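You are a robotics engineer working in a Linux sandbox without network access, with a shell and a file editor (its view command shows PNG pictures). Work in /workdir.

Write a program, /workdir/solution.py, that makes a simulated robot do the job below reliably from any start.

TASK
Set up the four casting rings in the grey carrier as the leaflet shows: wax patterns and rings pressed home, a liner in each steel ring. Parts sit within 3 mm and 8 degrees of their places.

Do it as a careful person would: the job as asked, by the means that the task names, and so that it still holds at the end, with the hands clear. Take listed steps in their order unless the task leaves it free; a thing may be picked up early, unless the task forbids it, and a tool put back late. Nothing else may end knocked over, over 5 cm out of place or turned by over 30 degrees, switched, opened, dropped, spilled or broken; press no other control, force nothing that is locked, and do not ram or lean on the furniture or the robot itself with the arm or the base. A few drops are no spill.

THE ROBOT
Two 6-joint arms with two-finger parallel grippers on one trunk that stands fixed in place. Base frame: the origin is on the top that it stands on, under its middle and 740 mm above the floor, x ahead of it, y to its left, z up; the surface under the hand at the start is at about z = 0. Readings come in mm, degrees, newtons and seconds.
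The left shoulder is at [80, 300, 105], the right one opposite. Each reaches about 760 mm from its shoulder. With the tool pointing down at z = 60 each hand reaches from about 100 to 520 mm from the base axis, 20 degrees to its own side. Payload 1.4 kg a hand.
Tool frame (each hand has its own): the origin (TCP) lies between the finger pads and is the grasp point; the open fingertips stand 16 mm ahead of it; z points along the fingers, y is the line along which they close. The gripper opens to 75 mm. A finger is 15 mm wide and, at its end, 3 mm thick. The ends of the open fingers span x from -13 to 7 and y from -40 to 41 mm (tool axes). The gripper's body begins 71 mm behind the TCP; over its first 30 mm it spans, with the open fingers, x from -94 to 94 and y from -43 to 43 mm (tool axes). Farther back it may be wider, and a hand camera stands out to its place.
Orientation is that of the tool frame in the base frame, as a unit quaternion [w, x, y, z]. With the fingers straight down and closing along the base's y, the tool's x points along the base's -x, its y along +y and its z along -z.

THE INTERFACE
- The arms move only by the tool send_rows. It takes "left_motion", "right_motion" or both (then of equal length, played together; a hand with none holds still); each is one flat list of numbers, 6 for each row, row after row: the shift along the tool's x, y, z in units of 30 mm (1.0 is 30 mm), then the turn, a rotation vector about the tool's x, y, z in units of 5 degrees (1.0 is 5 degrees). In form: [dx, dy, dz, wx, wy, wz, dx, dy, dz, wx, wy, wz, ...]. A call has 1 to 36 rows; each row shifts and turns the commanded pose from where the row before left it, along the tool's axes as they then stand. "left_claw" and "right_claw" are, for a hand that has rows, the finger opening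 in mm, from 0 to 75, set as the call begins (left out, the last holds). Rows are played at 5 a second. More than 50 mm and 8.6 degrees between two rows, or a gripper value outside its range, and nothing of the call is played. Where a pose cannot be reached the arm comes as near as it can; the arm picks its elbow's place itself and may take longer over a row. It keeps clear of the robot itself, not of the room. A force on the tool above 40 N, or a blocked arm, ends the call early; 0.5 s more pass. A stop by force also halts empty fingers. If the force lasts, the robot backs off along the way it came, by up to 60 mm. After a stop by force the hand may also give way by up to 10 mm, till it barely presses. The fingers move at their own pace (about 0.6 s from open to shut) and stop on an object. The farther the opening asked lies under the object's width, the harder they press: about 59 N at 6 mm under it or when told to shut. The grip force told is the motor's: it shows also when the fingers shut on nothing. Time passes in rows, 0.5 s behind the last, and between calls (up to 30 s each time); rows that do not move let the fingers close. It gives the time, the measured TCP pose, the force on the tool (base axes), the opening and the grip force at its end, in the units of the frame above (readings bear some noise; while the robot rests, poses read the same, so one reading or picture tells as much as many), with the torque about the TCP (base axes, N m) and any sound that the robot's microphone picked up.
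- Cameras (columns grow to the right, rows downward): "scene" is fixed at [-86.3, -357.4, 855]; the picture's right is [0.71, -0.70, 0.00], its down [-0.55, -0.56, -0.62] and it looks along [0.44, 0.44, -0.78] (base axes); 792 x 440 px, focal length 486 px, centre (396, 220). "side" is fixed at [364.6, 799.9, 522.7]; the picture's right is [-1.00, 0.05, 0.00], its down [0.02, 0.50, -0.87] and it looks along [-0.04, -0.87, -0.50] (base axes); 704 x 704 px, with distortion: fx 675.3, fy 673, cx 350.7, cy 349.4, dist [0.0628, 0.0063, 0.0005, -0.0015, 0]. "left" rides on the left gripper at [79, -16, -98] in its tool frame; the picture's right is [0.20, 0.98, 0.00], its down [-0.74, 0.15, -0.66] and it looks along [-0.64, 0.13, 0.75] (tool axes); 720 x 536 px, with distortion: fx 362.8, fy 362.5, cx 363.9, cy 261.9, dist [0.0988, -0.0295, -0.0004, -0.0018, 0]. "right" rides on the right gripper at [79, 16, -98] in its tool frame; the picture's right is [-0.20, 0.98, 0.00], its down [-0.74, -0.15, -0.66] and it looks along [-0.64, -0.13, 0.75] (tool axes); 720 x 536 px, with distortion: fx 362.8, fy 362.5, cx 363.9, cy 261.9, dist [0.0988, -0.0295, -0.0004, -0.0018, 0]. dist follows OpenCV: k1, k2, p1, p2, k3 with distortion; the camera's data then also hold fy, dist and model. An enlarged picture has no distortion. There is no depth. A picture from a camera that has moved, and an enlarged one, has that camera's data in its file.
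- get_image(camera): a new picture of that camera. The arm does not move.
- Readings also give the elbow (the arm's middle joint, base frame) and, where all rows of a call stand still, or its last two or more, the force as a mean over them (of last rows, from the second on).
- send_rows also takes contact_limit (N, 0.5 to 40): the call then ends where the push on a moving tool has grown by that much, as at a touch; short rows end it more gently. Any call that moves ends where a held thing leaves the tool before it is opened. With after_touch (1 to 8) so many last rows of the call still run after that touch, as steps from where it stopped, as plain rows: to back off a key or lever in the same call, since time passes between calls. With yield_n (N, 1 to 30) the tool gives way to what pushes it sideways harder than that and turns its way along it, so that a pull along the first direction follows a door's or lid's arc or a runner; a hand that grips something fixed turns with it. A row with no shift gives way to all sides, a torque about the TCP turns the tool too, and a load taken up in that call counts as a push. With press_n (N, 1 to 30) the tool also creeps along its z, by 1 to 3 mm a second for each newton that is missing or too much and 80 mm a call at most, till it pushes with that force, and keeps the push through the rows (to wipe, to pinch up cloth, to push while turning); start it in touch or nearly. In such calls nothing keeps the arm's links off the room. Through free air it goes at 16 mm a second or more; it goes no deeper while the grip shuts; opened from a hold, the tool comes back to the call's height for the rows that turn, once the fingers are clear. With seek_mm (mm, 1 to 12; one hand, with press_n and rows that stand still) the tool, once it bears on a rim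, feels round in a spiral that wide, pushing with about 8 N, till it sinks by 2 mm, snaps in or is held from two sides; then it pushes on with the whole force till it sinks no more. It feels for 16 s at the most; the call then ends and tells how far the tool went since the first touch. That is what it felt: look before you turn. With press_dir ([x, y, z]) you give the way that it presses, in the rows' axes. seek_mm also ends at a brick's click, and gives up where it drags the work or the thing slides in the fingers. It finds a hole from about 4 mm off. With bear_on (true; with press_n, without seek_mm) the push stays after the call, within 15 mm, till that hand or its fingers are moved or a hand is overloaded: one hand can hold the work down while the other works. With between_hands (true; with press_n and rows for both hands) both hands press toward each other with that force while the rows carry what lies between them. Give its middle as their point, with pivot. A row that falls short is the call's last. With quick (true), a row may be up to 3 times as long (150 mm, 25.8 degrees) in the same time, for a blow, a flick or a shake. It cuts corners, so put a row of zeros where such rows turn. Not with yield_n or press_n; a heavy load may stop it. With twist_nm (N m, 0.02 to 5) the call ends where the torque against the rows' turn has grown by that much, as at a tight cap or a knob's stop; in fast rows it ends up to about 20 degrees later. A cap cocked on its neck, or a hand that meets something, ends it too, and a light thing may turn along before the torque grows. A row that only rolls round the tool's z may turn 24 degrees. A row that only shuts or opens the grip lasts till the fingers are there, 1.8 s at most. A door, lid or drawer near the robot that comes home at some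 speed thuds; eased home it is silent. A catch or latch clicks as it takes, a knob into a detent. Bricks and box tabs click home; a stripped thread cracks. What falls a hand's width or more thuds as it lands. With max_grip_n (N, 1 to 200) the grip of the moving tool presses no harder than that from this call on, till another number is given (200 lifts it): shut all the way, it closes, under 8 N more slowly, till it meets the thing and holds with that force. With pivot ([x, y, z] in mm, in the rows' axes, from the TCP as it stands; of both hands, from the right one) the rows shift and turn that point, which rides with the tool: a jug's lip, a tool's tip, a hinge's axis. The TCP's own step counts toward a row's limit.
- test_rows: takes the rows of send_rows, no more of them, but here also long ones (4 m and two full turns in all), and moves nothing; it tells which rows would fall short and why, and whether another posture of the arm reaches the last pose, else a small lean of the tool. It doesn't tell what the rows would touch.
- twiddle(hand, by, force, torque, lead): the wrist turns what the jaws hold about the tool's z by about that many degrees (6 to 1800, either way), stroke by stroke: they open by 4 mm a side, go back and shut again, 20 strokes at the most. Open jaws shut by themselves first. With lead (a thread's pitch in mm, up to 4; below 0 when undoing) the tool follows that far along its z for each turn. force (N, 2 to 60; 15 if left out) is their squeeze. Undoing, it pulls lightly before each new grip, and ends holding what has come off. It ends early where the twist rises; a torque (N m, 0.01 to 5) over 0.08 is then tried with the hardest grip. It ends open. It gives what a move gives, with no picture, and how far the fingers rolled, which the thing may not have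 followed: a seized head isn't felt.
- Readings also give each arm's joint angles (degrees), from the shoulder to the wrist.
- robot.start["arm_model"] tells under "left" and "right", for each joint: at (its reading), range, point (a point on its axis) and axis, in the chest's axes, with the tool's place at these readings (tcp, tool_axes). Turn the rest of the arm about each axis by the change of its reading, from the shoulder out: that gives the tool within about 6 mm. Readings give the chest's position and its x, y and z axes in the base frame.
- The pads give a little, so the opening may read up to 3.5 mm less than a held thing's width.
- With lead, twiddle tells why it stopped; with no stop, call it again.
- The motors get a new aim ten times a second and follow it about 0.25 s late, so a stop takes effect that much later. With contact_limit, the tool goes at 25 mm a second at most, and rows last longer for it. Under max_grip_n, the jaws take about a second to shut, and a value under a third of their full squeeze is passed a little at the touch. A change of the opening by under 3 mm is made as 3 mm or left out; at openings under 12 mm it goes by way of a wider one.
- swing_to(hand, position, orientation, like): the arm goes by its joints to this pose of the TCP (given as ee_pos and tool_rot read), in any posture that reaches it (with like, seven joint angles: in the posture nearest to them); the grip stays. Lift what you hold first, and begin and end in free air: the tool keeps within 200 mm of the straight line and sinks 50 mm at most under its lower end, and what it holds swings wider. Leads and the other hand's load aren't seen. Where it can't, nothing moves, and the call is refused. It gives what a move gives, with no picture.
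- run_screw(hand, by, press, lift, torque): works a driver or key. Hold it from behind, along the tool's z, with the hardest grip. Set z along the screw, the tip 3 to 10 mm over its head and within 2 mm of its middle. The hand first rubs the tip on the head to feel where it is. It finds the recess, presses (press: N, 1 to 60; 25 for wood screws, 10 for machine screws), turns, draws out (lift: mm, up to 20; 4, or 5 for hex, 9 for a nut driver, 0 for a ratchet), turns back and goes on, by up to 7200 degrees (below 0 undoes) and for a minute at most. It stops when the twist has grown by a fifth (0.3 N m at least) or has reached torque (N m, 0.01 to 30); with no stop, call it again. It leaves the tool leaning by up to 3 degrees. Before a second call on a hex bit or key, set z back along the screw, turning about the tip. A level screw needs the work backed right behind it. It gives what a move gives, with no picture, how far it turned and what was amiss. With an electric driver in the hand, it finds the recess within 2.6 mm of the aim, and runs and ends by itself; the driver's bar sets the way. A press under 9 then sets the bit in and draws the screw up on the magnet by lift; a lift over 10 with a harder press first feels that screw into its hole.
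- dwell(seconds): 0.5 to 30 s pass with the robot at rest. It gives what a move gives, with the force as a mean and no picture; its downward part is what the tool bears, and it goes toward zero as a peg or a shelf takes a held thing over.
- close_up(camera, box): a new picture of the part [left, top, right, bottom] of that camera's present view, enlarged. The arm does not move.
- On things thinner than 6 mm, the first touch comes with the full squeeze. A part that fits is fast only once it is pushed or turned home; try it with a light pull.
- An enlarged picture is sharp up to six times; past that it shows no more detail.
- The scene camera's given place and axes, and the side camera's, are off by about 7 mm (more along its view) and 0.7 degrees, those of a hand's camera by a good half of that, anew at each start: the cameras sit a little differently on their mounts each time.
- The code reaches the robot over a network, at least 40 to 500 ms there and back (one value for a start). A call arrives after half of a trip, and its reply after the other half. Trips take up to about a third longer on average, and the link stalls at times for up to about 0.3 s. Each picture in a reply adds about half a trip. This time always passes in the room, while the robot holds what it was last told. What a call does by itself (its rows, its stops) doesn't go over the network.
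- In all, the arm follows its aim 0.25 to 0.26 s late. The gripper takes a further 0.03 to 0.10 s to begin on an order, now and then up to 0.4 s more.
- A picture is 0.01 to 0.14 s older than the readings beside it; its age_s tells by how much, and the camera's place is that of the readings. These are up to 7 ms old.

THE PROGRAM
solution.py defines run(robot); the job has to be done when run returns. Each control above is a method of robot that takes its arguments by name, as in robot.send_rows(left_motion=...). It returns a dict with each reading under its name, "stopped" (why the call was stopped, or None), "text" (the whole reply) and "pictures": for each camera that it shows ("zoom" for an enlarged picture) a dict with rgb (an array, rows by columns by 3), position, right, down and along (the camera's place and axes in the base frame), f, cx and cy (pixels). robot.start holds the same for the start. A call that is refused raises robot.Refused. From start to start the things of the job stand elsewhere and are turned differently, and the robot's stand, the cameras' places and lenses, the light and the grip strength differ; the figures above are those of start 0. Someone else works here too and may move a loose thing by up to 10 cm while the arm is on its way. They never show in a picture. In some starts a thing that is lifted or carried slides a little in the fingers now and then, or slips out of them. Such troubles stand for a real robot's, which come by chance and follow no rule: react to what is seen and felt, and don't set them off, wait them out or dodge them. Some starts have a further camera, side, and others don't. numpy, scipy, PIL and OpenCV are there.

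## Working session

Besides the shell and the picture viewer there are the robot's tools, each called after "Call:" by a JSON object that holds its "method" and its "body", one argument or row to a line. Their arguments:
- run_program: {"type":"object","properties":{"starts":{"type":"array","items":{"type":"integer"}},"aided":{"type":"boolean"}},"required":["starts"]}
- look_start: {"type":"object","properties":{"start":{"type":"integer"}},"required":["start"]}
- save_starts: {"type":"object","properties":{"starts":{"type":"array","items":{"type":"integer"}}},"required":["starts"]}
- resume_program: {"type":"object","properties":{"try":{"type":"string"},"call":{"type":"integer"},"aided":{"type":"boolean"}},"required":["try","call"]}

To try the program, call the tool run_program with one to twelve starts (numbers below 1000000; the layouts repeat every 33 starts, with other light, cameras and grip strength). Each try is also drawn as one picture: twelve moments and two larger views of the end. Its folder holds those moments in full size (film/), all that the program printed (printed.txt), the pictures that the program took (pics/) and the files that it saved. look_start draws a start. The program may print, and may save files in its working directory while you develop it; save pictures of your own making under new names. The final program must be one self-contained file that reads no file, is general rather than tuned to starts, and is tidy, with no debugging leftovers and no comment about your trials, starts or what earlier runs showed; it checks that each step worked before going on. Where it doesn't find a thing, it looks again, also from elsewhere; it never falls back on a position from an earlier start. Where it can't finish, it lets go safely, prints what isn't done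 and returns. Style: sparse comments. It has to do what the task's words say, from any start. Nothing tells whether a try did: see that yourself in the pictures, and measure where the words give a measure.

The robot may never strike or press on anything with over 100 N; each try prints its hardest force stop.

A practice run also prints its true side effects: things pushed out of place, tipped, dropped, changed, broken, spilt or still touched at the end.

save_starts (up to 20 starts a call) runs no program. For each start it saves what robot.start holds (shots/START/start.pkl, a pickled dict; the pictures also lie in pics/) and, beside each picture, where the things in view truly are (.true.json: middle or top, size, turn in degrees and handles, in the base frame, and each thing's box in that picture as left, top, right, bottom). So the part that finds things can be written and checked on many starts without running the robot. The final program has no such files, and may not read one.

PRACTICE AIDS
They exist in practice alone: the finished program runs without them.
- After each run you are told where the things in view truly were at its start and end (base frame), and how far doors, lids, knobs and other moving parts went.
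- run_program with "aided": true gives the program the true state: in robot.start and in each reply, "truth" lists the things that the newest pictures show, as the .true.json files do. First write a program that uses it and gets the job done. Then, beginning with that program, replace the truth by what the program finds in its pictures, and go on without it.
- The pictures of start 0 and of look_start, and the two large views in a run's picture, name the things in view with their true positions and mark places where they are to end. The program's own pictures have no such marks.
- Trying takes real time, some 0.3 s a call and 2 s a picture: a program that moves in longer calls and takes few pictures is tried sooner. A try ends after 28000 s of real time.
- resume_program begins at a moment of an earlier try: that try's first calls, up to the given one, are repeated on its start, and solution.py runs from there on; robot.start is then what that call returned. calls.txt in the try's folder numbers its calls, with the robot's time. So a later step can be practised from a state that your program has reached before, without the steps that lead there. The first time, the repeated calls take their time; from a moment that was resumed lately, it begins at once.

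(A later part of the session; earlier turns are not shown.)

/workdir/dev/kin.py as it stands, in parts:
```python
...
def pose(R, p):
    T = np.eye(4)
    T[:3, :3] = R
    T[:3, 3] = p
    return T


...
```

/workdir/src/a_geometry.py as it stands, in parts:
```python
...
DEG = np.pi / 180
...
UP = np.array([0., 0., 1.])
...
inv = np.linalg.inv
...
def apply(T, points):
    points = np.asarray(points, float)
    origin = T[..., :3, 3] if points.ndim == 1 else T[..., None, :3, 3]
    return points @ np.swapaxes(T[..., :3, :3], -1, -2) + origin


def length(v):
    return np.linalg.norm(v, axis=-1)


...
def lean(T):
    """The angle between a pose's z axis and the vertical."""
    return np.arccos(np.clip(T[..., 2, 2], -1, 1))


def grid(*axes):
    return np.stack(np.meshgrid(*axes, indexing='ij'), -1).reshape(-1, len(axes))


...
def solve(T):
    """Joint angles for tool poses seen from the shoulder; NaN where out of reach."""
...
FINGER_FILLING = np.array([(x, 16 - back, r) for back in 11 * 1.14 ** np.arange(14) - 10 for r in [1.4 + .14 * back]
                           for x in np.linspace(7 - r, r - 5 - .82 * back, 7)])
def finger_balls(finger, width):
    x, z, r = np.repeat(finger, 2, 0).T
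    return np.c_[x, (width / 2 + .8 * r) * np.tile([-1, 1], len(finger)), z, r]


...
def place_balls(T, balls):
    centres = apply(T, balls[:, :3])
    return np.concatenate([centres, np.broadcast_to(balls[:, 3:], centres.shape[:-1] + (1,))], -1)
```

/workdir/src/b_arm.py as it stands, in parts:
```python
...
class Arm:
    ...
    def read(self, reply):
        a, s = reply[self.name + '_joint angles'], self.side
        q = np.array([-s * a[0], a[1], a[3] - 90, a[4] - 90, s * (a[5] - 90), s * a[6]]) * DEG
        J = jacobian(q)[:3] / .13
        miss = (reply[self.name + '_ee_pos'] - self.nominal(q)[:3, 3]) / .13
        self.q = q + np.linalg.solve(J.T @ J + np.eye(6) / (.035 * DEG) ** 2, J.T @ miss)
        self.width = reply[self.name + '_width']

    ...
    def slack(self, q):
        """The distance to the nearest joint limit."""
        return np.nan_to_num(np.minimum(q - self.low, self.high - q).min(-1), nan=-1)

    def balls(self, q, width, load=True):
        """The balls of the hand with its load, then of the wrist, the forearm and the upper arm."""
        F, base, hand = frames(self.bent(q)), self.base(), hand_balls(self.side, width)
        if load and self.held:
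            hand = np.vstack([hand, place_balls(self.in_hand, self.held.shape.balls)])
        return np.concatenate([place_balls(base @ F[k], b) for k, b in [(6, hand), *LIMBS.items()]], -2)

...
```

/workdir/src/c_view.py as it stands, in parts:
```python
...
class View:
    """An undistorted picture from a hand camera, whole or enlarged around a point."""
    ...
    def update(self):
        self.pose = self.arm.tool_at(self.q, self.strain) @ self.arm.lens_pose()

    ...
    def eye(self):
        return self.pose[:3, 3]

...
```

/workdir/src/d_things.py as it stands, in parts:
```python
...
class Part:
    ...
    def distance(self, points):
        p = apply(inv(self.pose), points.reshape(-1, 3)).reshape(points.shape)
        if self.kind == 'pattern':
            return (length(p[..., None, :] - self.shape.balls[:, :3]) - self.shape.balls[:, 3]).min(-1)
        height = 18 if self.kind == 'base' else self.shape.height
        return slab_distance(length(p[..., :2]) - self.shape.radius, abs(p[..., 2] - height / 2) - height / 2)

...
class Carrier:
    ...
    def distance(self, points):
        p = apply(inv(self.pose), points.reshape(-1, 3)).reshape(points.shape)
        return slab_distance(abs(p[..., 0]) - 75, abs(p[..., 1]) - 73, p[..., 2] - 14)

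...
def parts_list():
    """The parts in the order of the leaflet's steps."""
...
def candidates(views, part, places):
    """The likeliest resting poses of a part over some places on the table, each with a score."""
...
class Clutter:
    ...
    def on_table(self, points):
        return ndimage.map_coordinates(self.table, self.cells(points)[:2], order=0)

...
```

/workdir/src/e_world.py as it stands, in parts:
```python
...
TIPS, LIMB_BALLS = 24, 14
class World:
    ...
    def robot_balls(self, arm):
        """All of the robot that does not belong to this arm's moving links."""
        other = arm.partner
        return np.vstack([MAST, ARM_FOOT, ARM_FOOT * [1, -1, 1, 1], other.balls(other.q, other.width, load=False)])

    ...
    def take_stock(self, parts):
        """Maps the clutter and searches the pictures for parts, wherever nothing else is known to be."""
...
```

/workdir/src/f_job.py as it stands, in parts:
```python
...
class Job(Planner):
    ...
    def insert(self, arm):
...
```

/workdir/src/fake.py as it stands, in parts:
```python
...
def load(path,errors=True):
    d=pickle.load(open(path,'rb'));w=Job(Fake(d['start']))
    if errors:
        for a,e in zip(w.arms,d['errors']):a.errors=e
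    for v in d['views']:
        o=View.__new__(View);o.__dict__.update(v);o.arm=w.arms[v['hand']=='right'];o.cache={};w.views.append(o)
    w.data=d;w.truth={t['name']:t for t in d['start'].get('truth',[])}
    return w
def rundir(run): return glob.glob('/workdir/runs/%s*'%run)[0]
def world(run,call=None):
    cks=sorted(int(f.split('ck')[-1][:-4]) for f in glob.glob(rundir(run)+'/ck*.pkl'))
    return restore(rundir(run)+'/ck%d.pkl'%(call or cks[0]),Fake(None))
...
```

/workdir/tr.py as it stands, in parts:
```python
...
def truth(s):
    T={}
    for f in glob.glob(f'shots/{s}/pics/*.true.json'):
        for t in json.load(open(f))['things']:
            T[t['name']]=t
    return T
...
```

```bash
cd /workdir; cat src/b_arm.py; ls runs/039_start49 | head -20; ls runs/039_start49/pics | head -5;  ls runs/039_start49/pics | wc -l; head -c 2500 runs/039_start49/log.txt; cat tr.py
```

```text
# ---------------------------------------------------------------- one arm

STIFFNESS = np.array([80, 80, 80, 10, 10, 10.])
FRICTION = np.array([.42, .7, .9, 1.2, 1.1, 1.]) * DEG
JITTER = np.array([.12, .18, .18, .2, .2, .2]) * DEG
# What is calibrated: the arm's mount, the camera's mount, joint offsets, joint flex and backlash.
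ERROR_MEAN = np.r_[np.zeros(18), np.array([0, .03, .03, .45, .6, .5, -.17, -.07, -.03, -.06, -.12, -.07]) * DEG]
ERROR_SPREAD = np.r_[10, 5, 4, np.array([.7, 1, .7]) * DEG, 3, 3, 3, [.4 * DEG] * 3, [3 * DEG] * 6,
                     np.array([.01, .08, .08, .25, .25, .25] + [.07] * 6) * DEG]


class Arm:
    def __init__(self, robot, name):
        self.robot, self.name, self.side = robot, name, 1 if name == 'left' else -1
        self.shoulder = shift(60, 300 * self.side, 105)
        self.mount = shift(78.6, -16.3 * self.side, -98) @ turn(Z, -(90 + 11.7 * self.side) * DEG) \
            @ turn(X, 41.06 * DEG) @ turn(Z, np.pi)
        self.low, self.high = np.array([[-145, -88, -88, -178, -88, -118], [145, 118, 85, -2, 88, 118]]) * DEG
        self.lens = robot.start['pictures'][name]
        self.errors, self.cast = ERROR_MEAN.copy(), np.zeros(2, np.float32)
        self.lag_precision = np.tile(np.diag([1 / .3, 1 / .1, 1 / .4, 1 / .1]) ** 2, (6, 1, 1))
        self.lag_evidence = np.array([self.lag_precision[j] @ [FRICTION[j], .05 * DEG, 0, 0] for j in range(6)])
        self.held, self.in_hand, self.taken_at, self.fingertip = None, None, None, None
        self.partner, self.subject, self.anchor, self.shyness = None, None, None, 0
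        self.read(robot.start)
        self.aim, self.opening = self.q.copy(), self.width

    def call(self, control, **arguments):
        """Works one of the robot's controls and listens for the part at hand to snap home."""
        reply = getattr(self.robot, control)(**arguments)
        if self.subject and 'heard: snap' in reply['text']:
            self.subject.snapped = self.subject.snaps
        return reply

    def move(self, control, **arguments):
        """Reads both arms after a move, since the resting one creeps."""
        reply = self.call(control, **arguments)
        for arm in (self, self.partner):
            arm.read(reply)
        return reply

    def read(self, reply):
        a, s = reply[self.name + '_joint angles'], self.side
        q = np.array([-s * a[0], a[1], a[3] - 90, a[4] - 90, s * (a[5] - 90), s * a[6]]) * DEG
        J = jacobian(q)[:3] / .13
        miss = (reply[self.name + '_ee_pos'] - self.nominal(q)[:3, 3]) / .13
        self.q = q + np.linalg.solve(J.T @ J + np.eye(6) / (.035 * DEG) ** 2, J.T @ miss)
        self.width = reply[self.name + '_width']

    def nominal(self, q):
        return self.shoulder @ frames(q)[6]

    def bent(self, q, strain=0., errors=None):
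        """True joint angles for motor angles q; strain is the aim's lead over them."""
        e = self.errors if errors is None else errors
        return q + e[12:18] + e[18:24] * gravity(q) + e[24:30] * np.tanh(4 * strain / DEG)

    def base(self, errors=None):
        return self.shoulder @ twist((self.errors if errors is None else errors)[:6])

    def lens_pose(self, errors=None):
        return self.mount @ twist((self.errors if errors is None else errors)[6:12])

    def tool_at(self, q, strain=0., errors=None):
        return self.base(errors) @ frames(self.bent(q, strain, errors))[6]

    @property
    def tool(self):
        return self.tool_at(self.q, self.aim - self.q)

    def joints_for(self, T):
        true = solve(inv(self.base()) @ T)
        return 2 * true - self.bent(true)

    def slack(self, q):
        """The distance to the nearest joint limit."""
        return np.nan_to_num(np.minimum(q - self.low, self.high - q).min(-1), nan=-1)

    def balls(self, q, width, load=True):
        """The balls of the hand with its load, then of the wrist, the forearm and the upper arm."""
        F, base, hand = frames(self.bent(q)), self.base(), hand_balls(self.side, width)
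        if load and self.held:
            hand = np.vstack([hand, place_balls(self.in_hand, self.held.shape.balls)])
        return np.concatenate([place_balls(base @ F[k], b) for k, b in [(6, hand), *LIMBS.items()]], -2)

    def body_gap(self, q, balls):
        """The distance from the arm's balls to the trunk, the arms' roots and its own upper arm."""
        p, r = balls[..., :3], balls[..., 3]
        F = frames(self.bent(q))
        shoulder, elbow = ((self.base() @ f)[..., None, :3, 3] for f in F[1:3])
        near, far = (segment_distance(p, (60, y, 0), (60, y, 90)) - 66 for y in (300 * self.side, -300 * self.side))
        own = np.minimum(near, segment_distance(p, shoulder, elbow) - 56)
        trunk = np.minimum.reduce([far, segment_distance(p, (0, 0, 0), (-200, 0, 700)) - 45,
                                   segment_distance(p, (0, 0, 0), (0, 0, 60)) - 68])
        wrist_ahead = (inv(F[0]) @ F[4])[..., 0, 3] - 40
        return np.minimum.reduce([(own - r)[..., :-10].min(-1), (trunk - r)[..., :-3].min(-1), wrist_ahead])

    def zone_gap(self, q, width):
        """The distance from the hand, as the controller reckons it, to the zones that it keeps round the arms' roots."""
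        balls = place_balls(self.nominal(q), hand_balls(self.side, width))
        p = balls[..., :3]
        p[..., 1] = abs(p[..., 1])
        gap = np.minimum(segment_distance(p, (64, 221, 39), (64, 379, 39)) - 46, length(p - (60, 300, 92)) - 78)
        return (gap - balls[..., 3]).min(-1)

    def lag_terms(self, q, way):
        load = gravity(q)
        return np.stack([way, way * abs(load), np.ones(6), load], -1)

    def lead(self, q, way):
        """How far the aim must lie beyond q to overcome friction and sag."""
        weights = np.linalg.solve(self.lag_precision, self.lag_evidence[..., None])[..., 0]
        return (self.lag_terms(q, way) * weights).sum(-1)

    def learn_lag(self, way):
        terms = self.lag_terms(self.q, way) * abs(way)[:, None] / .2
        self.lag_precision += terms[:, :, None] * terms[:, None, :]
        self.lag_evidence += terms * (self.aim - self.q)[:, None] / .2

    def play(self, aims, hold=1, width=None, test=False, **options):
        """Sends joint aims as rows, split so that no row is too long."""
        path = [self.aim]
        for aim in list(aims) + [aims[-1]] * hold:
            aim = np.clip(aim, self.low + .2 * DEG, self.high - .2 * DEG)
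            for count in itertools.count(1):
                q = np.linspace(path[-1], aim, count + 1)
                steps = self.steps(q)
                if length(steps[:, :3]).max() < 45 and length(steps[:, 3:]).max() < 8.2 * DEG:
                    break
            path += list(q[1:])
        if width is not None:
            self.opening = options[self.name + '_claw'] = float(width)
        for i in range(0, len(path) - 1, 36):
            q = np.array(path[i:i + 37])
            rows = {self.name + '_motion': (self.steps(q) / np.repeat([30, 5 * DEG], 3)).ravel().tolist()}
            if test and 'fall short' in self.call('test_rows', **rows)['text']:
                note('refused', self.robot.last['text'][:200], q[0] / DEG, q[-1] / DEG)
                self.shyness += 12
                raise Refusal('the arm cannot go there')
            reply = self.move('send_rows', **rows, **options)
            self.aim = q[-1]
            if reply['stopped'] or 'out of reach' in reply['text']:
                note('short', [l for l in reply['text'].split('\n') if not l.startswith(('left_', 'right_', 'chest', 'clock'))], self.q / DEG, self.aim / DEG)
                self.shyness += 12 * (not reply['stopped'])
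                self.recover()
                raise Setback(reply['stopped'] or 'the arm fell short')
            if self.held and self.width < 1:
                raise Setback('it slipped from the fingers')

    def steps(self, q):
        T = self.nominal(q)
        return untwist(inv(T[:-1]) @ T[1:])

    def swing(self, q):
        """Sets the commanded pose absolutely."""
        T = self.nominal(q)
        self.move('swing_to', hand=self.name, position=T[:3, 3].tolist(),
                  orientation=np.roll(Rotation.from_matrix(T[:3, :3]).as_quat(), 1).tolist())
        self.aim = q.copy()

    def recover(self):
        """After a stop the commanded poses of both arms are unknown: rises into free air and sets them anew."""
        if not self.held and self.width > self.opening + 2:
            self.opening = min(75., self.width + 10)
            self.move('send_rows', **{self.name + '_motion': [0.] * 12, self.name + '_claw': self.opening})
        T = self.nominal(self.q)
        count = int(np.clip((120 - T[2, 3]) / 10, 1, 7))
        row = np.r_[T[2, :3] / 3, 0, 0, 0]
        self.move('send_rows', **{self.name + '_motion': np.tile(row, count).tolist()})
        for arm, q in ((self, self.q), (self.partner, self.partner.aim)):
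            try:
                arm.swing(np.clip(q, arm.low + DEG, arm.high - DEG))
            except self.robot.Refused:
                arm.aim = arm.q.copy()

    def follow(self, path, step=40., hold=1, **options):
        """Moves through joint waypoints, leading each joint by its friction."""
        aims, last, way = [], self.q, np.zeros(6)
        for q in path:
            travel = q - last
            way = np.where(abs(travel) > .1 * DEG, np.sign(travel), way)
            reach = abs(jacobian(q)[:3] @ travel).sum()
            count = int(max(reach / step, abs(travel).max() / (step * .19 * DEG))) + 1
            lead = self.lead(q, way)
            aims += [p + lead for p in np.linspace(last, q, count + 1)[1:]] + [q + lead] * (count > 2)
            last = q
        self.play(aims, hold, test=True, **options)
        if hold:
            self.learn_lag(way * (abs(travel) > 2 * DEG))

    def glide(self, goal, step=12., **options):
        """Moves the tool to a pose along a straight line."""
        start = self.tool
        move = np.r_[goal[:3, 3] - start[:3, 3], untwist(inv(start) @ goal)[3:]]
        count = int(max(length(move[:3]) / step, length(move[3:]) / (5 * DEG))) + 1
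        poses = [shift(*move[:3] * t) @ start @ twist(np.r_[0, 0, 0, move[3:] * t])
                 for t in np.linspace(0, 1, count + 1)[1:]]
        path = self.joints_for(np.array(poses))
        if self.slack(path).min() < -2 * DEG:
            raise Setback('out of reach')
        self.follow(path, **options)

    def rise(self, height):
        """Lifts the tool straight up as far as it can go, and the rest of the way with the shoulder."""
        path = self.joints_for(shift(z=np.linspace(0, height, int(height / 12) + 2)[1:]) @ self.tool)
        within = np.logical_and.accumulate(self.slack(path) > min(0, self.slack(self.q) - DEG))
        path = list(path[within])
        if not within.all():
            q = path[-1] if path else self.q
            path.append(q + height * (1 - within.mean()) / jacobian(q)[2, 1] * np.eye(6)[1])
        self.follow(path)

    def grip(self, width, force=None):
        options = {} if force is None else {'max_grip_n': float(force)}
        self.play([self.aim], hold=0, width=width, **options)

    def step_joints(self, change):
        """Moves only the joints with a change; friction keeps the others where they are."""
        way = np.sign(change)
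        lead = self.lead(self.q, way)
        lead += way * np.clip(way * (self.aim - self.q - lead), 0, 2 * DEG)
        self.play([np.where(way != 0, self.q + change + lead, self.aim)], hold=2)

    def settle(self, point, goal, weights, tolerance, attitude, tries=8):
        """Brings a point of the tool to a goal. Each joint that moves adds its own jitter, so few are used."""
        for attempt in range(tries + 1):
            T = self.tool
            miss = weights @ (goal - apply(T, point))
            if length(miss) < tolerance or attempt == tries:
                return length(miss) < tolerance
            twist_weights = np.array([.25, .25, .1]) / DEG
            miss = np.r_[miss, twist_weights * untwist(attitude @ inv(T))[3:]]
            J = jacobian(self.bent(self.q), point)
            J = np.vstack([weights @ J[:3], twist_weights[:, None] * J[3:]])
            options = []
            for used in itertools.product((0, 1), repeat=6):
                change = np.linalg.lstsq(J * used, miss, rcond=1e-6)[0] * used
                if any(used) and self.slack(self.q + change) > min(1.5 * DEG, self.slack(self.q) - .1 * DEG):
                    cost = ((J @ change - miss) ** 2).sum() + ((J * used * JITTER) ** 2).sum()
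                    options.append((cost, tuple(change)))
            if not options:
                return False
            self.step_joints(np.array(min(options)[1]))

    def descent(self, q, point):
        """The joint change that lowers a point of the tool by 1 mm. The shoulder alone is steadiest, if its lever is long."""
        J = jacobian(self.bent(q), point)
        straight = np.r_[0, np.linalg.lstsq(J[:, 1:4], -np.eye(6)[2], rcond=None)[0], 0, 0]
        share = np.clip((190 + J[2, 1]) / 40, 0, 1)
        return share * straight + (1 - share) * np.eye(6)[1] / max(-J[2, 1], 150)

    def lower(self, point, height):
        """Lowers a point of the tool to a height. Gives how far it stays above."""
        for attempt in range(3):
            above = apply(self.tool, point)[2] - height
            if above < .7 or attempt and above > 4.5:
                break
            self.step_joints(min(above, 12 if attempt == 0 else 3) * self.descent(self.q, point))
        return apply(self.tool, point)[2] - height

    def hover(self, goal, point, height):
        """The pose from which lowering a point by this height leads to a goal."""
        q = self.joints_for(goal)
        if np.isnan(q).any():
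            raise Setback('out of reach')
        return self.tool_at(q - height * self.descent(q, point))

    def line_up(self, goal, point, height, tolerance, tries=8):
        """Brings a point of the tool to where lowering takes it to the goal. Tells whether it is there."""
        hover = self.hover(goal, point, height)
        drift = (apply(goal, point) - apply(hover, point)) / height
        weights = np.array([[1, 0, drift[0]], [0, 1, drift[1]], [0, 0, .25 * tolerance]])
        if tries and length(untwist(inv(hover @ shift(*point)) @ self.tool @ shift(*point)) * [1, 1, 1, 120, 120, 40]) > 6:
            self.glide(hover)
        return self.settle(point, apply(hover, point), weights, tolerance, hover, tries)

    def press(self, goal, point, force):
        """Pushes straight down at a point of the tool, by aiming each joint beyond a goal as far as its spring asks."""
        q = self.joints_for(goal)
        rest = q + self.lead(q, np.zeros(6))
        bend = -force / 1000 * jacobian(self.bent(q), point)[2] / STIFFNESS
        self.play(np.vstack([np.linspace(self.aim, rest, 4)[1:], np.linspace(rest, rest + bend, 11)[1:]]), hold=3)
        note('   force', np.array(self.robot.last[self.name + '_ft_force']), apply(self.tool, point) - apply(goal, point))
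        self.play(np.linspace(self.aim, self.q + self.lead(self.q, np.zeros(6)), 5)[1:], hold=2)
calls.txt
ck1026.pkl
ck1124.pkl
ck1212.pkl
ck1304.pkl
ck1389.pkl
ck1474.pkl
ck149.pkl
ck1557.pkl
ck1642.pkl
ck1723.pkl
ck1752.pkl
ck1774.pkl
ck1887.pkl
ck1998.pkl
ck2127.pkl
ck311.pkl
ck355.pkl
ck427.pkl
ck455.pkl
000_left.json
000_left.png
000_right.json
000_right.png
000_scene.json
1018
[149] found [('red sprue base', array([174.6, 363.2,  11.6]), 0), ('green sprue base', array([112.3, 477.6,  11.2]), 0), ('yellow sprue base', array([423.6, 543.4,  10.8]), 0), ('blue sprue base', array([155.8,  74.6,  11. ]), 0), ('red wax pattern', array([537. , 488. ,   2.6]), 2), ('green wax pattern', array([318. , 410. ,   2.6]), 3), ('yellow wax pattern', array([177. , 200. ,   5.7]), 3), ('blue wax pattern', array([252. , 434. ,   7.3]), 2), ('small steel ring', array([301.5, -72.1,  17. ]), 2), ('green silicone ring', array([430.4, 164. ,  20.8]), 0), ('yellow silicone ring', None, 0), ('large steel ring', array([426.2,  53.1,  27.8]), 2), ('small ring liner', array([317.6,  79.6,  26. ]), 3), ('large ring liner', array([156.2, -56.8,  26.2]), 3)]
[149] map [297.4 208.7]
[149] ===== red sprue base t=406 cpu=109 rss=500
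[155] #1 inspect share 0.20 [176.5 367.   10.2] 3.86 -2.23
[155] #2 around share 0.12 0.04 [159.3 299.5  11. ] 0.48 -0.16
[155] #3 around share 0.23 0.04 [148.1 325.3  15.3] 3.32 3.08
[155] #4 around share 0.12 0.1 [159.2 299.6  11.1] 0.46 -0.12
[155] #5 around share 0.17 0.1 [153.2 327.1  15.9] 149.52 -0.14
[155] #6 around share 0.12 0.1 [157.5 303.   -4. ] 145.17 -21.2
[155] #7 around share 0.12 0.1 [159.3 299.5   6.1] 179.38 -4.99
[155] #8 around share 0.11 0.1 [156.4 307.   10.6] 178.8 -0.52
[155] #9 around share 0.12 0.1 [159.3 299.4   6. ] 179.33 -5.1
[155] #10 around share 0.12 0.1 [156.3 305.5  16.6] 44.11 -6.28
[155] #11 around share 0.12 0.1 [160.6 296.4   9.7] 48.2 -13.7
[214] carrier [297.3 209.2] 0.84
[214] carrier [297.3 209.2] 0.84
[214] found [('red sprue base', array([158.7, 302.2,  11.1]), 0), ('yellow silicone ring', None, 0), ('large steel ring', array([427.3,  53.2,  27.2]), 1)]
[220] #12 inspect share 0.94 [158.5 301.5  12.2] 0.49 1.06
[228] #13 inspect share 0.61 [175.8 201.6   6.7] 77.53 1.08
[228] plan yellow wax pattern worth 15.0 left tilt 0 roll 0 True Grip(height=32, girth=21.858, opening=39.858000000000004) 0
[233] #14 pregrasp share 0.59
[237] grasp miss [ 2.4  1.5 -0.2 -0.   0.7 -5.4] 0.16
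[239] width 21.3 21.86
[246] set down 0.19
[257] #15 inspect share 0.91 [158.8 302.1  12. ] 0.23 0.89
[263] #16 inspect share 0.61 [227.  332.8   6.8] 76.28 0.96
[263] plan yellow wax pattern worth 15.0 left tilt 0 roll 0 True Grip(height=32, girth=21.858, opening=39.858000000000004) 0
[266] #17 pregrasp share 0.62
[270] grasp miss [-0.8 -0.4 -0.2  0.  -0.1 -5.1] 0.15
[272] width 21.1 21.86
[281] set down 0.22
[290] import json,glob,sys
def truth(s):
    T={}
    for f in glob.glob(f'shots/{s}/pics/*.true.json'):
        for t in json.load(open(f))['things']:
            T[t['name']]=t
    return T
if __name__=='__main__':
    for s in range(33):
        T=truth(s)
        print('---',s,len(T))
        if s<6:
          for n in sorted(T):
            t=T[n]; print('  ',n.ljust(24),t['centre'],t['size'],t['yaw'],t['tilt'],{k:v for k,v in t.items() if k not in('name','centre','size','yaw','tilt','box')})
```

```bash
cd /workdir; ls shots; ls runs/039_start49 | grep -v '^v\|^ck'; cat runs/039_start49/printed.txt | head -40
```

```text
0
1
10
11
12
13
14
15
16
17
18
19
2
20
21
22
23
24
25
26
27
28
29
3
30
31
32
4
5
6
7
8
9
calls.txt
film
film.png
log.txt
pics
printed.txt
solution.py
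tion.py", line 2204, in work
    checkpoint(self, part)
    ~~~~~~~~~~^^^^^^^^^^^^
  File "solution.py", line 2289, in checkpoint
    raise RuntimeError('too many calls')
RuntimeError: too many calls
```

```bash
cd /workdir; head -20 runs/039_start49/calls.txt | cut -c1-250; ls runs/039_start49/pics | sed -n 9,40p | tr '\n' ' '; cat runs/039_start49/pics/$(ls runs/039_start49/pics | grep zoom.json | head -1); for d in runs/*; do echo -n "$(basename $d):$(ls $d/pics 2>/dev/null| wc -l) "; done; cat shots/16/pics/000_scene.true.json | head -c 3000
```

```text
1 1.1 s swing_to
2 2.4 s swing_to
3 2.6 s test_rows
4 5.8 s send_rows
5 6.0 s test_rows
6 9.1 s send_rows
7 10.1 s test_rows
8 14.2 s send_rows
9 14.4 s close_up
10 14.8 s test_rows
11 18.7 s send_rows
12 19.0 s close_up
13 19.4 s test_rows
14 22.9 s send_rows
15 23.1 s close_up
16 23.5 s test_rows
17 25.4 s send_rows
18 25.7 s close_up
19 26.1 s test_rows
20 30.2 s send_rows
011_zoom.json 011_zoom.png 014_zoom.json 014_zoom.png 018_zoom.json 018_zoom.png 022_zoom.json 022_zoom.png 025_zoom.json 025_zoom.png 029_zoom.json 029_zoom.png 035_zoom.json 035_zoom.png 038_zoom.json 038_zoom.png 042_zoom.json 042_zoom.png 046_zoom.json 046_zoom.png 053_zoom.json 053_zoom.png 056_zoom.json 056_zoom.png 060_zoom.json 060_zoom.png 063_zoom.json 063_zoom.png 067_zoom.json 067_zoom.png 070_zoom.json 070_zoom.png {"position": [199.7, 409.7, 311.0], "right": [-0.559, -0.7973, -0.2278], "down": [-0.8292, 0.5377, 0.1527], "along": [0.0008, 0.2742, -0.9617], "f": 380.7, "cx": 361.9, "cy": 263.9, "age_s": 0.021}003_start2:20 004_start0:12 005_start0:32 006_start0:20 007_start0:42 008_start0:96 008_start2:68 008_start4:96 009_start3:8 010_start3:8 011_start0:76 011_start4:44 012_start13:8 012_start5:8 013_start5:8 014_start0:80 014_start10:60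 014_start25:58 014_start7:80 033_start34:0 033_start35:0 033_start37:0 033_start40:0 033_start43:0 033_start58:0 034_start67:682 034_start68:724 034_start70:742 034_start73:662 034_start76:804 034_start91:698 035_start101:566 035_start106:518 035_start108:568 035_start109:1028 035_start124:906 035_start88:580 036_start109:4 037_start142:594 037_start157:580 037_start41:554 037_start44:628 037_start45:542 037_start47:504 038_start41:8 039_start48:658 039_start49:1018 039_start50:500 039_start51:526 039_start52:664 039_start53:536 {"time_s": 0.0, "things": [{"name": "ring carrier", "centre": [299.0, 210.0, 7.0], "size": [150.0, 146.0, 14.0], "yaw": -90.0, "tilt": 0, "foot_top_z": [0.0, 14.0], "box": [411, 205, 491, 274]}, {"name": "red sprue base", "centre": [173.0, 362.0, 11.0], "size": [43.0, 43.0, 22.0], "yaw": 110.0, "tilt": 0, "foot_top_z": [0.0, 22.0], "box": [367, 213, 382, 230]}, {"name": "small ring liner", "centre": [320.0, 81.0, 25.0], "size": [29.0, 29.0, 50.0], "yaw": 96.0, "tilt": 0, "foot_top_z": [0.0, 50.0], "box": [485, 256, 500, 278]}, {"name": "green sprue base", "centre": [108.0, 476.0, 11.0], "size": [49.0, 49.0, 22.0], "yaw": 89.0, "tilt": 0, "foot_top_z": [0.0, 22.0]}, {"name": "yellow sprue base", "centre": [418.0, 546.0, 11.0], "size": [54.0, 54.0, 22.0], "yaw": -123.0, "tilt": 0, "foot_top_z": [0.0, 22.0], "box": [399, 128, 418, 146]}, {"name": "blue sprue base", "centre": [159.0, 74.0, 11.0], "size": [59.0, 59.0, 22.0], "yaw": 82.0, "tilt": 0, "foot_top_z": [0.0, 22.0], "box": [427, 295, 453, 321]}, {"name": "large ring liner", "centre": [375.0, -68.0, 25.0], "size": [45.0, 45.0, 50.0], "yaw": -38.0, "tilt": 0, "foot_top_z": [0.0, 50.0], "box": [541, 287, 566, 315]}, {"name": "red wax pattern", "centre": [534.0, 492.0, 4.0], "size": [9.0, 10.0,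 36.0], "yaw": -81.0, "tilt": 87, "foot_top_z": [-2.0, 10.0]}, {"name": "small steel ring", "centre": [306.0, -70.0, 17.0], "size": [34.0, 34.0, 54.0], "yaw": 175.0, "tilt": 90, "foot_top_z": [0.0, 34.0], "box": [519, 305, 545, 334]}, {"name": "green wax pattern", "centre": [315.0, 410.0, 4.0], "size": [20.0, 10.0, 36.0], "yaw": 135.0, "tilt": 87, "foot_top_z": [-3.0, 11.0], "box": [405, 179, 412, 191]}, {"name": "green silicone ring", "centre": [432.0, 168.0, 20.0], "size": [40.0, 40.0, 54.0], "yaw": -50.0, "tilt": 90, "foot_top_z": [0.0, 40.0], "box": [493, 208, 513, 235]}, {"name": "yellow wax pattern", "centre": [178.0, 199.0, 6.0], "size": [21.0, 22.0, 36.0], "yaw": -77.0, "tilt": 77, "foot_top_z": [-12.0, 24.0], "box": [408, 258, 422, 271]}, {"name": "yellow silicone ring", "centre": [162.0, -57.0, 27.0], "size": [45.0, 45.0, 54.0], "yaw": 20.0, "tilt": 0, "foot_top_z": [0.0, 54.0], "box": [467, 333, 491, 363]}, {"name": "blue wax pattern", "centre": [250.0, 437.0, 7.0], "size": [28.0, 26.0, 36.0], "yaw": -68.0, "tilt": 72, "foot_top_z": [-16.0, 30.0], "box": [375, 185, 385, 196]}, {"name": "large steel ring", "centre": [430.0, 57.0, 27.0], "size": [50.0, 50.0, 54.0], "yaw": -74.0, "tilt": 0, "foot_top_z": [0.0, 54.0], "box": [521, 236, 546, 266]}, {"name": "incisal pin", "centre": [439.0, -237.0, 49.0], "size": [14.0, 14.0, 86.0], "yaw": -90.0, "tilt": 2, "foot_top_z": [6.0, 92.0]}]}
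```

```bash
cd /workdir; cat > replay.py <<'EOF'
exec(open('/workdir/src/fake.py').read())
import json,re,time
from tr import truth
cv2.setNumThreads(1)
def first_survey(run):
    w=world(run);d=rundir(run)
    first=min(int(f.split('ck')[-1][:-4]) for f in glob.glob(d+'/ck*.pkl'))
    n=sum(1 for l in open(d+'/calls.txt') if 'close_up' in l and int(l.split()[0])<=first)
    files=sorted(glob.glob(d+'/pics/*_zoom.json'),key=lambda f:int(f.split('/')[-1].split('_')[0]))[:n]
    w.views=[];key0=None
    park=lambda a:np.array([55*a.side,-25,5,-12,0,0])*DEG
    for f in files:
        j=json.load(open(f));key=(j['f'],j['cx'],j['cy']);key0=key0 or key
        arm=w.arms[key!=key0]
        C=np.eye(4);C[:3,:3]=np.array([j['right'],j['down'],j['along']]).T;C[:3,3]=j['position']
        C[:3,:3]=Rotation.from_matrix(C[:3,:3]).as_matrix()
        q=solve(inv(arm.shoulder)@C@inv(arm.mount))
        arm.q=arm.aim=q;arm.partner.q=arm.partner.aim=park(arm.partner);arm.width=arm.partner.width=0
        v=View.__new__(View);v.arm,v.q,v.strain,v.width=arm,q,0*q,0
        other=arm.partner
        v.others=np.vstack([w.robot_balls(arm),place_balls(other.tool,finger_balls(FINGER_FILLING,0)),arm.balls(q,0)[-LIMB_BALLS:]])
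        v.update();v.rgb=cv2.imread(f[:-4]+'png')[...,::-1].copy();v.f,v.centre,v.cache=j['f'],np.array([j['cx'],j['cy']]),{}
        w.views.append(v)
    for a in w.arms:a.q=a.aim=park(a)
    s=int(d.split('start')[-1]);T=truth(s%33)
    w.parts=parts_list()
    off=w.carrier.pose[:3,3]-T['ring carrier']['centre'];off[2]=0
    return w,T,off
EOF
cat > t30.py <<'EOF'
exec(open('/workdir/replay.py').read())
w,T,off=first_survey(sys.argv[1]);print(len(w.views),[v.arm.name[0] for v in w.views],off)
views=w.views;t=time.time()
w.take_stock(w.parts);print(time.time()-t)
places = grid(np.arange(-30, 660, 3.), np.arange(-400, 800, 3.), [0.])
print('on table',[(n,int(w.clutter.on_table(np.array([t['centre']])+off)[0])) for n,t in T.items()])
places = places[w.clutter.on_table(places)]
for thing in [w.carrier]+w.leaflets: places=places[thing.distance(places+10*UP)>3]
for p in w.parts[8:]:
    print(p.name,T[p.name]['centre'])
    for s,P in candidates(views,p,places):
        c=apply(P,p.middle)-off;n=min(T,key=lambda n:length(c-T[n]['centre']))
        print('    %.2f'%s,c,int(lean(P)/DEG),n,int(length(c-T[n]['centre'])))
EOF
python3 t30.py 039_start49
```

```text
43 ['l', 'l', 'l', 'l', 'l', 'l', 'l', 'l', 'l', 'l', 'l', 'l', 'l', 'l', 'l', 'l', 'l', 'l', 'l', 'l', 'l', 'l', 'l', 'l', 'l', 'l', 'l', 'l', 'l', 'l', 'l', 'l', 'l', 'l', 'l', 'l', 'l', 'l', 'l', 'l', 'l', 'l', 'l'] [-1.59 -1.31  0.  ]/workdir/src/c_view.py:60: RuntimeWarning: invalid value encountered in cast
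  np.array(image.shape[1::-1]) - 1).astype(int), -1, 0)
Traceback (most recent call last):
  File "/workdir/t30.py", line 4, in <module>
    w.take_stock(w.parts);print(time.time()-t)
    ~~~~~~~~~~~~^^^^^^^^^
  File "/workdir/src/e_world.py", line 256, in take_stock
    for score, T in candidates(self.views, part, places) if score > .25]
                    ~~~~~~~~~~^^^^^^^^^^^^^^^^^^^^^^^^^^
  File "/workdir/src/d_things.py", line 191, in candidates
    places[colour_score(views, part.colour, places + probe) > (.5 if part.colour == 'grey' else .3)]
           ~~~~~~~~~~~~^^^^^^^^^^^^^^^^^^^^^^^^^^^^^^^^^^^^
  File "/workdir/src/d_things.py", line 147, in colour_score
    return mean_over_views(views, points, lambda view, k: view.has_colour(colour, points[k]))
  File "/workdir/src/d_things.py", line 139, in mean_over_views
    weight = view.shows(points) * np.clip(2.4 - length(points - view.eye) / 250, 0, 1)
             ~~~~~~~~~~^^^^^^^^
  File "/workdir/src/c_view.py", line 82, in shows
    return self.sample(self.robot_depth(), self.project(points)) > length(points - self.eye)
           ~~~~~~~~~~~^^^^^^^^^^^^^^^^^^^^^^^^^^^^^^^^^^^^^^^^^^
  File "/workdir/src/c_view.py", line 61, in sample
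    return image[y, x]
           ~~~~~^^^^^^
IndexError: index -9223372036854775808 is out of bounds for axis 0 with size 135
```

```bash
cd /workdir; python3 - <<'EOF'
import sys;sys.path.insert(0,'/workdir/src')
s=open('replay.py').read()
s=s.replace("""    for f in files:
        j=json.load(open(f));key=(j['f'],j['cx'],j['cy']);key0=key0 or key
        arm=w.arms[key!=key0]
        C=np.eye(4);C[:3,:3]=np.array([j['right'],j['down'],j['along']]).T;C[:3,3]=j['position']
        C[:3,:3]=Rotation.from_matrix(C[:3,:3]).as_matrix()
""","""    def cam(f):
        j=json.load(open(f))
        C=np.eye(4);C[:3,:3]=np.array([j['right'],j['down'],j['along']]).T;C[:3,3]=j['position']
        C[:3,:3]=Rotation.from_matrix(C[:3,:3]).as_matrix();return j,C
    # which arm: by the gaps between the pictures' call numbers (a park lies between the arms' turns)
    calls=[int(l.split()[0]) for l in open(d+'/calls.txt') if 'close_up' in l][:n]
    side=np.cumsum(np.r_[0,np.diff(calls)>=5])%2
    for f,k in zip(files,side):
        j,C=cam(f);arm=w.arms[k]
""")
s=s.replace("        arm.q=arm.aim=q;","        if not arm.slack(q)>-2*DEG: print('odd',f,k);continue\n        arm.q=arm.aim=q;")
open('replay.py','w').write(s)
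EOF
grep close_up runs/039_start49/calls.txt | head -43 | cut -d' ' -f1 | tr '\n' ' '; python3 t30.py 039_start49
```

```text
9 12 15 18 21 24 29 32 35 38 43 46 49 52 55 58 61 66 69 72 75 78 81 84 89 92 95 98 105 108 111 114 117 120 123 126 129 132 135 138 141 144 147 odd /workdir/runs/039_start49/pics/035_zoom.json 1
odd /workdir/runs/039_start49/pics/038_zoom.json 1
odd /workdir/runs/039_start49/pics/042_zoom.json 1
odd /workdir/runs/039_start49/pics/046_zoom.json 1
odd /workdir/runs/039_start49/pics/053_zoom.json 0
odd /workdir/runs/039_start49/pics/056_zoom.json 0
odd /workdir/runs/039_start49/pics/060_zoom.json 0
odd /workdir/runs/039_start49/pics/063_zoom.json 0
odd /workdir/runs/039_start49/pics/067_zoom.json 0
odd /workdir/runs/039_start49/pics/070_zoom.json 0
odd /workdir/runs/039_start49/pics/074_zoom.json 0
odd /workdir/runs/039_start49/pics/081_zoom.json 1
odd /workdir/runs/039_start49/pics/085_zoom.json 1
odd /workdir/runs/039_start49/pics/088_zoom.json 1
odd /workdir/runs/039_start49/pics/092_zoom.json 1
odd /workdir/runs/039_start49/pics/095_zoom.json 1
odd /workdir/runs/039_start49/pics/102_zoom.json 1
26 ['l', 'l', 'l', 'l', 'l', 'l', 'r', 'l', 'l', 'l', 'l', 'r', 'r', 'r', 'r', 'r', 'r', 'r', 'r', 'r', 'r', 'r', 'r', 'r', 'r', 'r'] [-1.59 -1.31  0.  ]
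found [('red sprue base', array([174.3 , 361.9 ,  11.95]), 0), ('green sprue base', array([113.05, 477.96,  12.34]), 0), ('yellow sprue base', array([421.28, 543.12,  12.43]), 0), ('blue sprue base', array([156.54,  74.99,  12.25]), 0), ('red wax pattern', array([537.  , 488.  ,   2.64]), 2), ('green wax pattern', array([315.  , 410.  ,   2.64]), 3), ('yellow wax pattern', array([177.  , 203.  ,   5.75]), 3), ('blue wax pattern', array([252.  , 437.  ,   7.26]), 3), ('small steel ring', array([ 70.78, 374.14,  16.62]), 0), ('green silicone ring', array([429.23, 163.3 ,  21.13]), 0), ('yellow silicone ring', array([155.69, -58.29,  24.93]), 0), ('large steel ring', array([425.97,  53.75,  28.35]), 0), ('small ring liner', array([317.51,  80.03,  25.79]), 0), ('large ring liner', array([370.72, -71.67,  24.49]), 2)]
40.43528914451599
on table [('ring carrier', 0), ('red sprue base', 1), ('small ring liner', 1), ('green sprue base', 1), ('yellow sprue base', 1), ('blue sprue base', 1), ('large ring liner', 1), ('red wax pattern', 1), ('small steel ring', 1), ('green wax pattern', 1), ('green silicone ring', 1), ('yellow wax pattern', 1), ('yellow silicone ring', 1), ('blue wax pattern', 1), ('large steel ring', 1), ('incisal pin', 1)]
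small steel ring [306.0, -70.0, 17.0]
    0.55 [157.8  -52.71  27.37] 0 yellow silicone ring 6
    0.32 [319.84  78.36  26.22] 0 small ring liner 2
    0.34 [367.33 -62.99  27.77] 1 large ring liner 9
    0.21 [434.94  54.32  26.41] 1 large steel ring 5
    0.23 [320.11 -66.2   16.35] 89 small steel ring 14
    0.33 [ 72.37 375.46  16.62] 92 red sprue base 101
    0.18 [ 436.91 -159.15   16.41] 89 incisal pin 84
    0.12 [ 344.32 -142.92   18.13] 90 large ring liner 81
green silicone ring [432.0, 168.0, 20.0]
    0.23 [421.83 162.06  27.33] 0 green silicone ring 13
    0.09 [119.06 473.64  27.42] 1 green sprue base 19
    0.15 [439.12 168.72  26.38] 0 green silicone ring 9
    0.69 [430.82 164.61  21.13] 90 green silicone ring 3
    0.12 [115.97 426.74  19.86] 90 green sprue base 50
    0.26 [441.7  172.93  20.74] 91 green silicone ring 10
    0.26 [133.85 476.24  20.19] 88 green sprue base 27
yellow silicone ring [162.0, -57.0, 27.0]
    0.88 [157.28 -56.98  24.93] 0 yellow silicone ring 5
    0.33 [165.85 -43.97  28.54] 0 yellow silicone ring 13
    0.10 [175.37 -93.1   26.79] 0 yellow silicone ring 38
    0.03 [430.68 562.36  27.12] 0 yellow sprue base 26
    0.29 [154.44 -60.33  20.96] 90 yellow silicone ring 10
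    0.23 [166.55 -50.5   23.12] 90 yellow silicone ring 8
    0.14 [174.91 -93.29  21.74] 89 yellow silicone ring 38
    0.11 [430.34 558.06  22.97] 90 yellow sprue base 20
large steel ring [430.0, 57.0, 27.0]
    0.59 [156.43 -57.86  26.18] 2 yellow silicone ring 5
    0.57 [427.56  55.06  28.35] 1 large steel ring 3
    0.38 [370.74 -66.06  26.18] 1 large ring liner 4
    0.17 [175.37 368.71  26.97] 0 red sprue base 17
    0.30 [ 69.77 375.81  24.58] 92 red sprue base 105
    0.22 [ 340.38 -157.78   24.99] 88 small steel ring 94
    0.17 [ 410.3  -105.41   24.14] 90 large ring liner 51
    0.16 [372.54 -66.1   24.29] 90 large ring liner 3
small ring liner [320.0, 81.0, 25.0]
    0.65 [319.11  81.35  25.79] 0 small ring liner 1
    0.37 [164.08 -53.12  24.79] 1 yellow silicone ring 4
    0.26 [373.92 -64.74  24.81] 0 large ring liner 3
    0.18 [180.93 363.02  25.53] 0 red sprue base 16
    0.32 [ 69.06 377.46  15.7 ] 91 red sprue base 105
    0.14 [323.   -68.7   14.68] 89 small steel ring 17
    0.17 [ 437.69 -163.68   13.44] 88 incisal pin 81
    0.22 [ 343.48 -140.51   15.24] 89 large ring liner 79
large ring liner [375.0, -68.0, 25.0]
    0.83 [158.22 -55.99  26.12] 1 yellow silicone ring 4
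    0.66 [372.32 -70.36  24.49] 1 large ring liner 3
    0.32 [432.18  51.89  26.43] 0 large steel ring 5
    0.22 [175.7 369.2  24.5] 0 red sprue base 15
    0.38 [ 66.18 377.77  22.75] 92 green sprue base 107
    0.15 [ 433.68 -150.09   22.2 ] 87 incisal pin 91
    0.33 [ 336.51 -239.17   22.67] 90 incisal pin 105
    0.21 [373.86 -68.82  22.93] 91 large ring liner 2
```

```bash
cd /workdir; python3 - <<'EOF'
s=open('replay.py').read()
a=s.index("    # which arm");b=s.index("    for f,k in zip")
s=s[:a]+"""    ok=np.array([[a.slack(solve(inv(a.shoulder)@cam(f)[1]@inv(a.mount)))>-2*DEG for a in w.arms] for f in files])
    calls=np.array([int(l.split()[0]) for l in open(d+'/calls.txt') if 'close_up' in l][:n]);gap=np.r_[0,np.diff(calls)>=5,0]
    def mk(i,j,k): return np.array([0]*i+[1]*(j-i)+[0]*(k-j)+[1]*(n-k))
    i,j,k=max(((i,j,k) for i in (10,9,8) for j in (i+7,i+6,i+5) for k in range(j,n+1)),key=lambda t:ok[np.arange(n),mk(*t)].sum()+.3*gap[list(t)].sum())
    side=mk(i,j,k)
"""+s[b:]
open('replay.py','w').write(s)
EOF
python3 t30.py 039_start49
```

```text
43 ['l', 'l', 'l', 'l', 'l', 'l', 'l', 'l', 'l', 'l', 'r', 'r', 'r', 'r', 'r', 'r', 'r', 'l', 'l', 'l', 'l', 'l', 'l', 'l', 'l', 'l', 'l', 'l', 'r', 'r', 'r', 'r', 'r', 'r', 'r', 'r', 'r', 'r', 'r', 'r', 'r', 'r', 'r'] [-1.59 -1.31  0.  ]
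found [('red sprue base', array([174.46, 362.07,  11.9 ]), 0), ('green sprue base', array([110.28, 479.02,  10.79]), 0), ('yellow sprue base', array([421.68, 544.49,  11.8 ]), 0), ('blue sprue base', array([156.02,  74.95,  11.52]), 0), ('red wax pattern', array([537.  , 488.  ,   2.64]), 3), ('green wax pattern', array([318.  , 410.  ,   2.64]), 3), ('yellow wax pattern', array([177.  , 203.  ,   5.75]), 3), ('blue wax pattern', array([252.  , 437.  ,   7.26]), 3), ('small steel ring', array([300.54, -70.64,  17.08]), 1), ('green silicone ring', array([428.77, 163.23,  20.94]), 0), ('yellow silicone ring', None, 0), ('large steel ring', array([427.02,  53.62,  27.41]), 2), ('small ring liner', array([317.63,  79.85,  25.99]), 3), ('large ring liner', array([156.99, -55.53,  26.69]), 2)]
75.03404235839844
on table [('ring carrier', 0), ('red sprue base', 1), ('small ring liner', 1), ('green sprue base', 1), ('yellow sprue base', 1), ('blue sprue base', 1), ('large ring liner', 1), ('red wax pattern', 1), ('small steel ring', 1), ('green wax pattern', 1), ('green silicone ring', 1), ('yellow wax pattern', 1), ('yellow silicone ring', 1), ('blue wax pattern', 1), ('large steel ring', 1), ('incisal pin', 1)]
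small steel ring [306.0, -70.0, 17.0]
    0.48 [157.35 -53.2   27.06] 1 yellow silicone ring 6
    0.40 [319.78  77.98  26.3 ] 0 small ring liner 3
    0.31 [ 357.71 -331.23   25.77] 0 incisal pin 126
    0.23 [430.89  48.26  26.87] 1 large steel ring 8
    0.19 [ 338.51 -252.13   16.12] 88 incisal pin 106
    0.50 [302.13 -69.33  17.08] 89 small steel ring 3
    0.23 [  69.96 -366.03   17.31] 90 yellow silicone ring 322
    0.19 [ 67.32 375.56  16.55] 92 red sprue base 106
green silicone ring [432.0, 168.0, 20.0]
    0.19 [421.78 162.17  27.31] 0 green silicone ring 13
    0.14 [118.95 476.34  27.03] 0 green sprue base 19
    0.15 [439.21 168.9   26.87] 0 green silicone ring 9
    0.02 [109.85 492.43  26.57] 1 green sprue base 22
    0.68 [430.36 164.54  20.94] 90 green silicone ring 3
    0.21 [109.73 477.53  19.75] 89 green sprue base 9
    0.18 [441.88 173.38  20.48] 90 green silicone ring 11
    0.21 [127.89 475.05  19.58] 90 green sprue base 21
yellow silicone ring [162.0, -57.0, 27.0]
    0.66 [155.14 -53.73  26.39] 1 yellow silicone ring 7
    0.09 [425.63 544.02  26.46] 0 yellow sprue base 17
    0.09 [436.26 551.98  26.98] 0 yellow sprue base 24
    0.28 [165.74 -44.32  28.37] 1 yellow silicone ring 13
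    0.27 [160.04 -60.24  21.88] 90 yellow silicone ring 6
    0.19 [420.77 548.7   22.86] 89 yellow sprue base 12
    0.20 [168.69 -47.96  21.69] 90 yellow silicone ring 12
    0.19 [151.71 -47.28  21.8 ] 89 yellow silicone ring 15
large steel ring [430.0, 57.0, 27.0]
    0.63 [428.62  54.93  27.41] 0 large steel ring 2
    0.58 [157.64 -57.9   26.25] 1 yellow silicone ring 4
    0.39 [371.51 -69.71  25.43] 1 large ring liner 3
    0.17 [176.14 367.66  27.55] 2 red sprue base 17
    0.58 [  71.88 -365.49   24.43] 90 yellow silicone ring 321
    0.18 [ 338.17 -241.73   25.47] 88 incisal pin 103
    0.13 [  64.44 -223.51   25.71] 89 yellow silicone ring 192
    0.12 [ 437.42 -234.46   24.11] 87 incisal pin 25
small ring liner [320.0, 81.0, 25.0]
    0.71 [319.22  81.16  25.99] 0 small ring liner 1
    0.30 [ 355.93 -332.34   24.31] 1 incisal pin 128
    0.38 [151.01 -56.81  25.33] 0 yellow silicone ring 11
    0.33 [166.19 -54.44  25.15] 0 yellow silicone ring 5
    0.24 [  73.48 -368.66   14.33] 89 yellow silicone ring 324
    0.26 [ 435.63 -244.87   15.21] 88 incisal pin 34
    0.25 [ 336.26 -247.84   14.85] 89 incisal pin 108
    0.17 [323.32 -62.54  14.27] 90 small steel ring 19
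large ring liner [375.0, -68.0, 25.0]
    0.79 [158.58 -54.22  26.69] 1 yellow silicone ring 4
    0.69 [370.51 -68.19  26.37] 0 large ring liner 4
    0.45 [429.44  54.41  26.95] 1 large steel ring 2
    0.29 [175.25 366.44  25.15] 0 red sprue base 15
    0.48 [  73.11 -367.67   22.59] 90 yellow silicone ring 323
    0.17 [ 336.39 -252.06   22.25] 91 incisal pin 107
    0.13 [ 433.12 -245.74   22.38] 89 incisal pin 28
    0.19 [  64.62 -212.57   22.98] 90 yellow silicone ring 183
```

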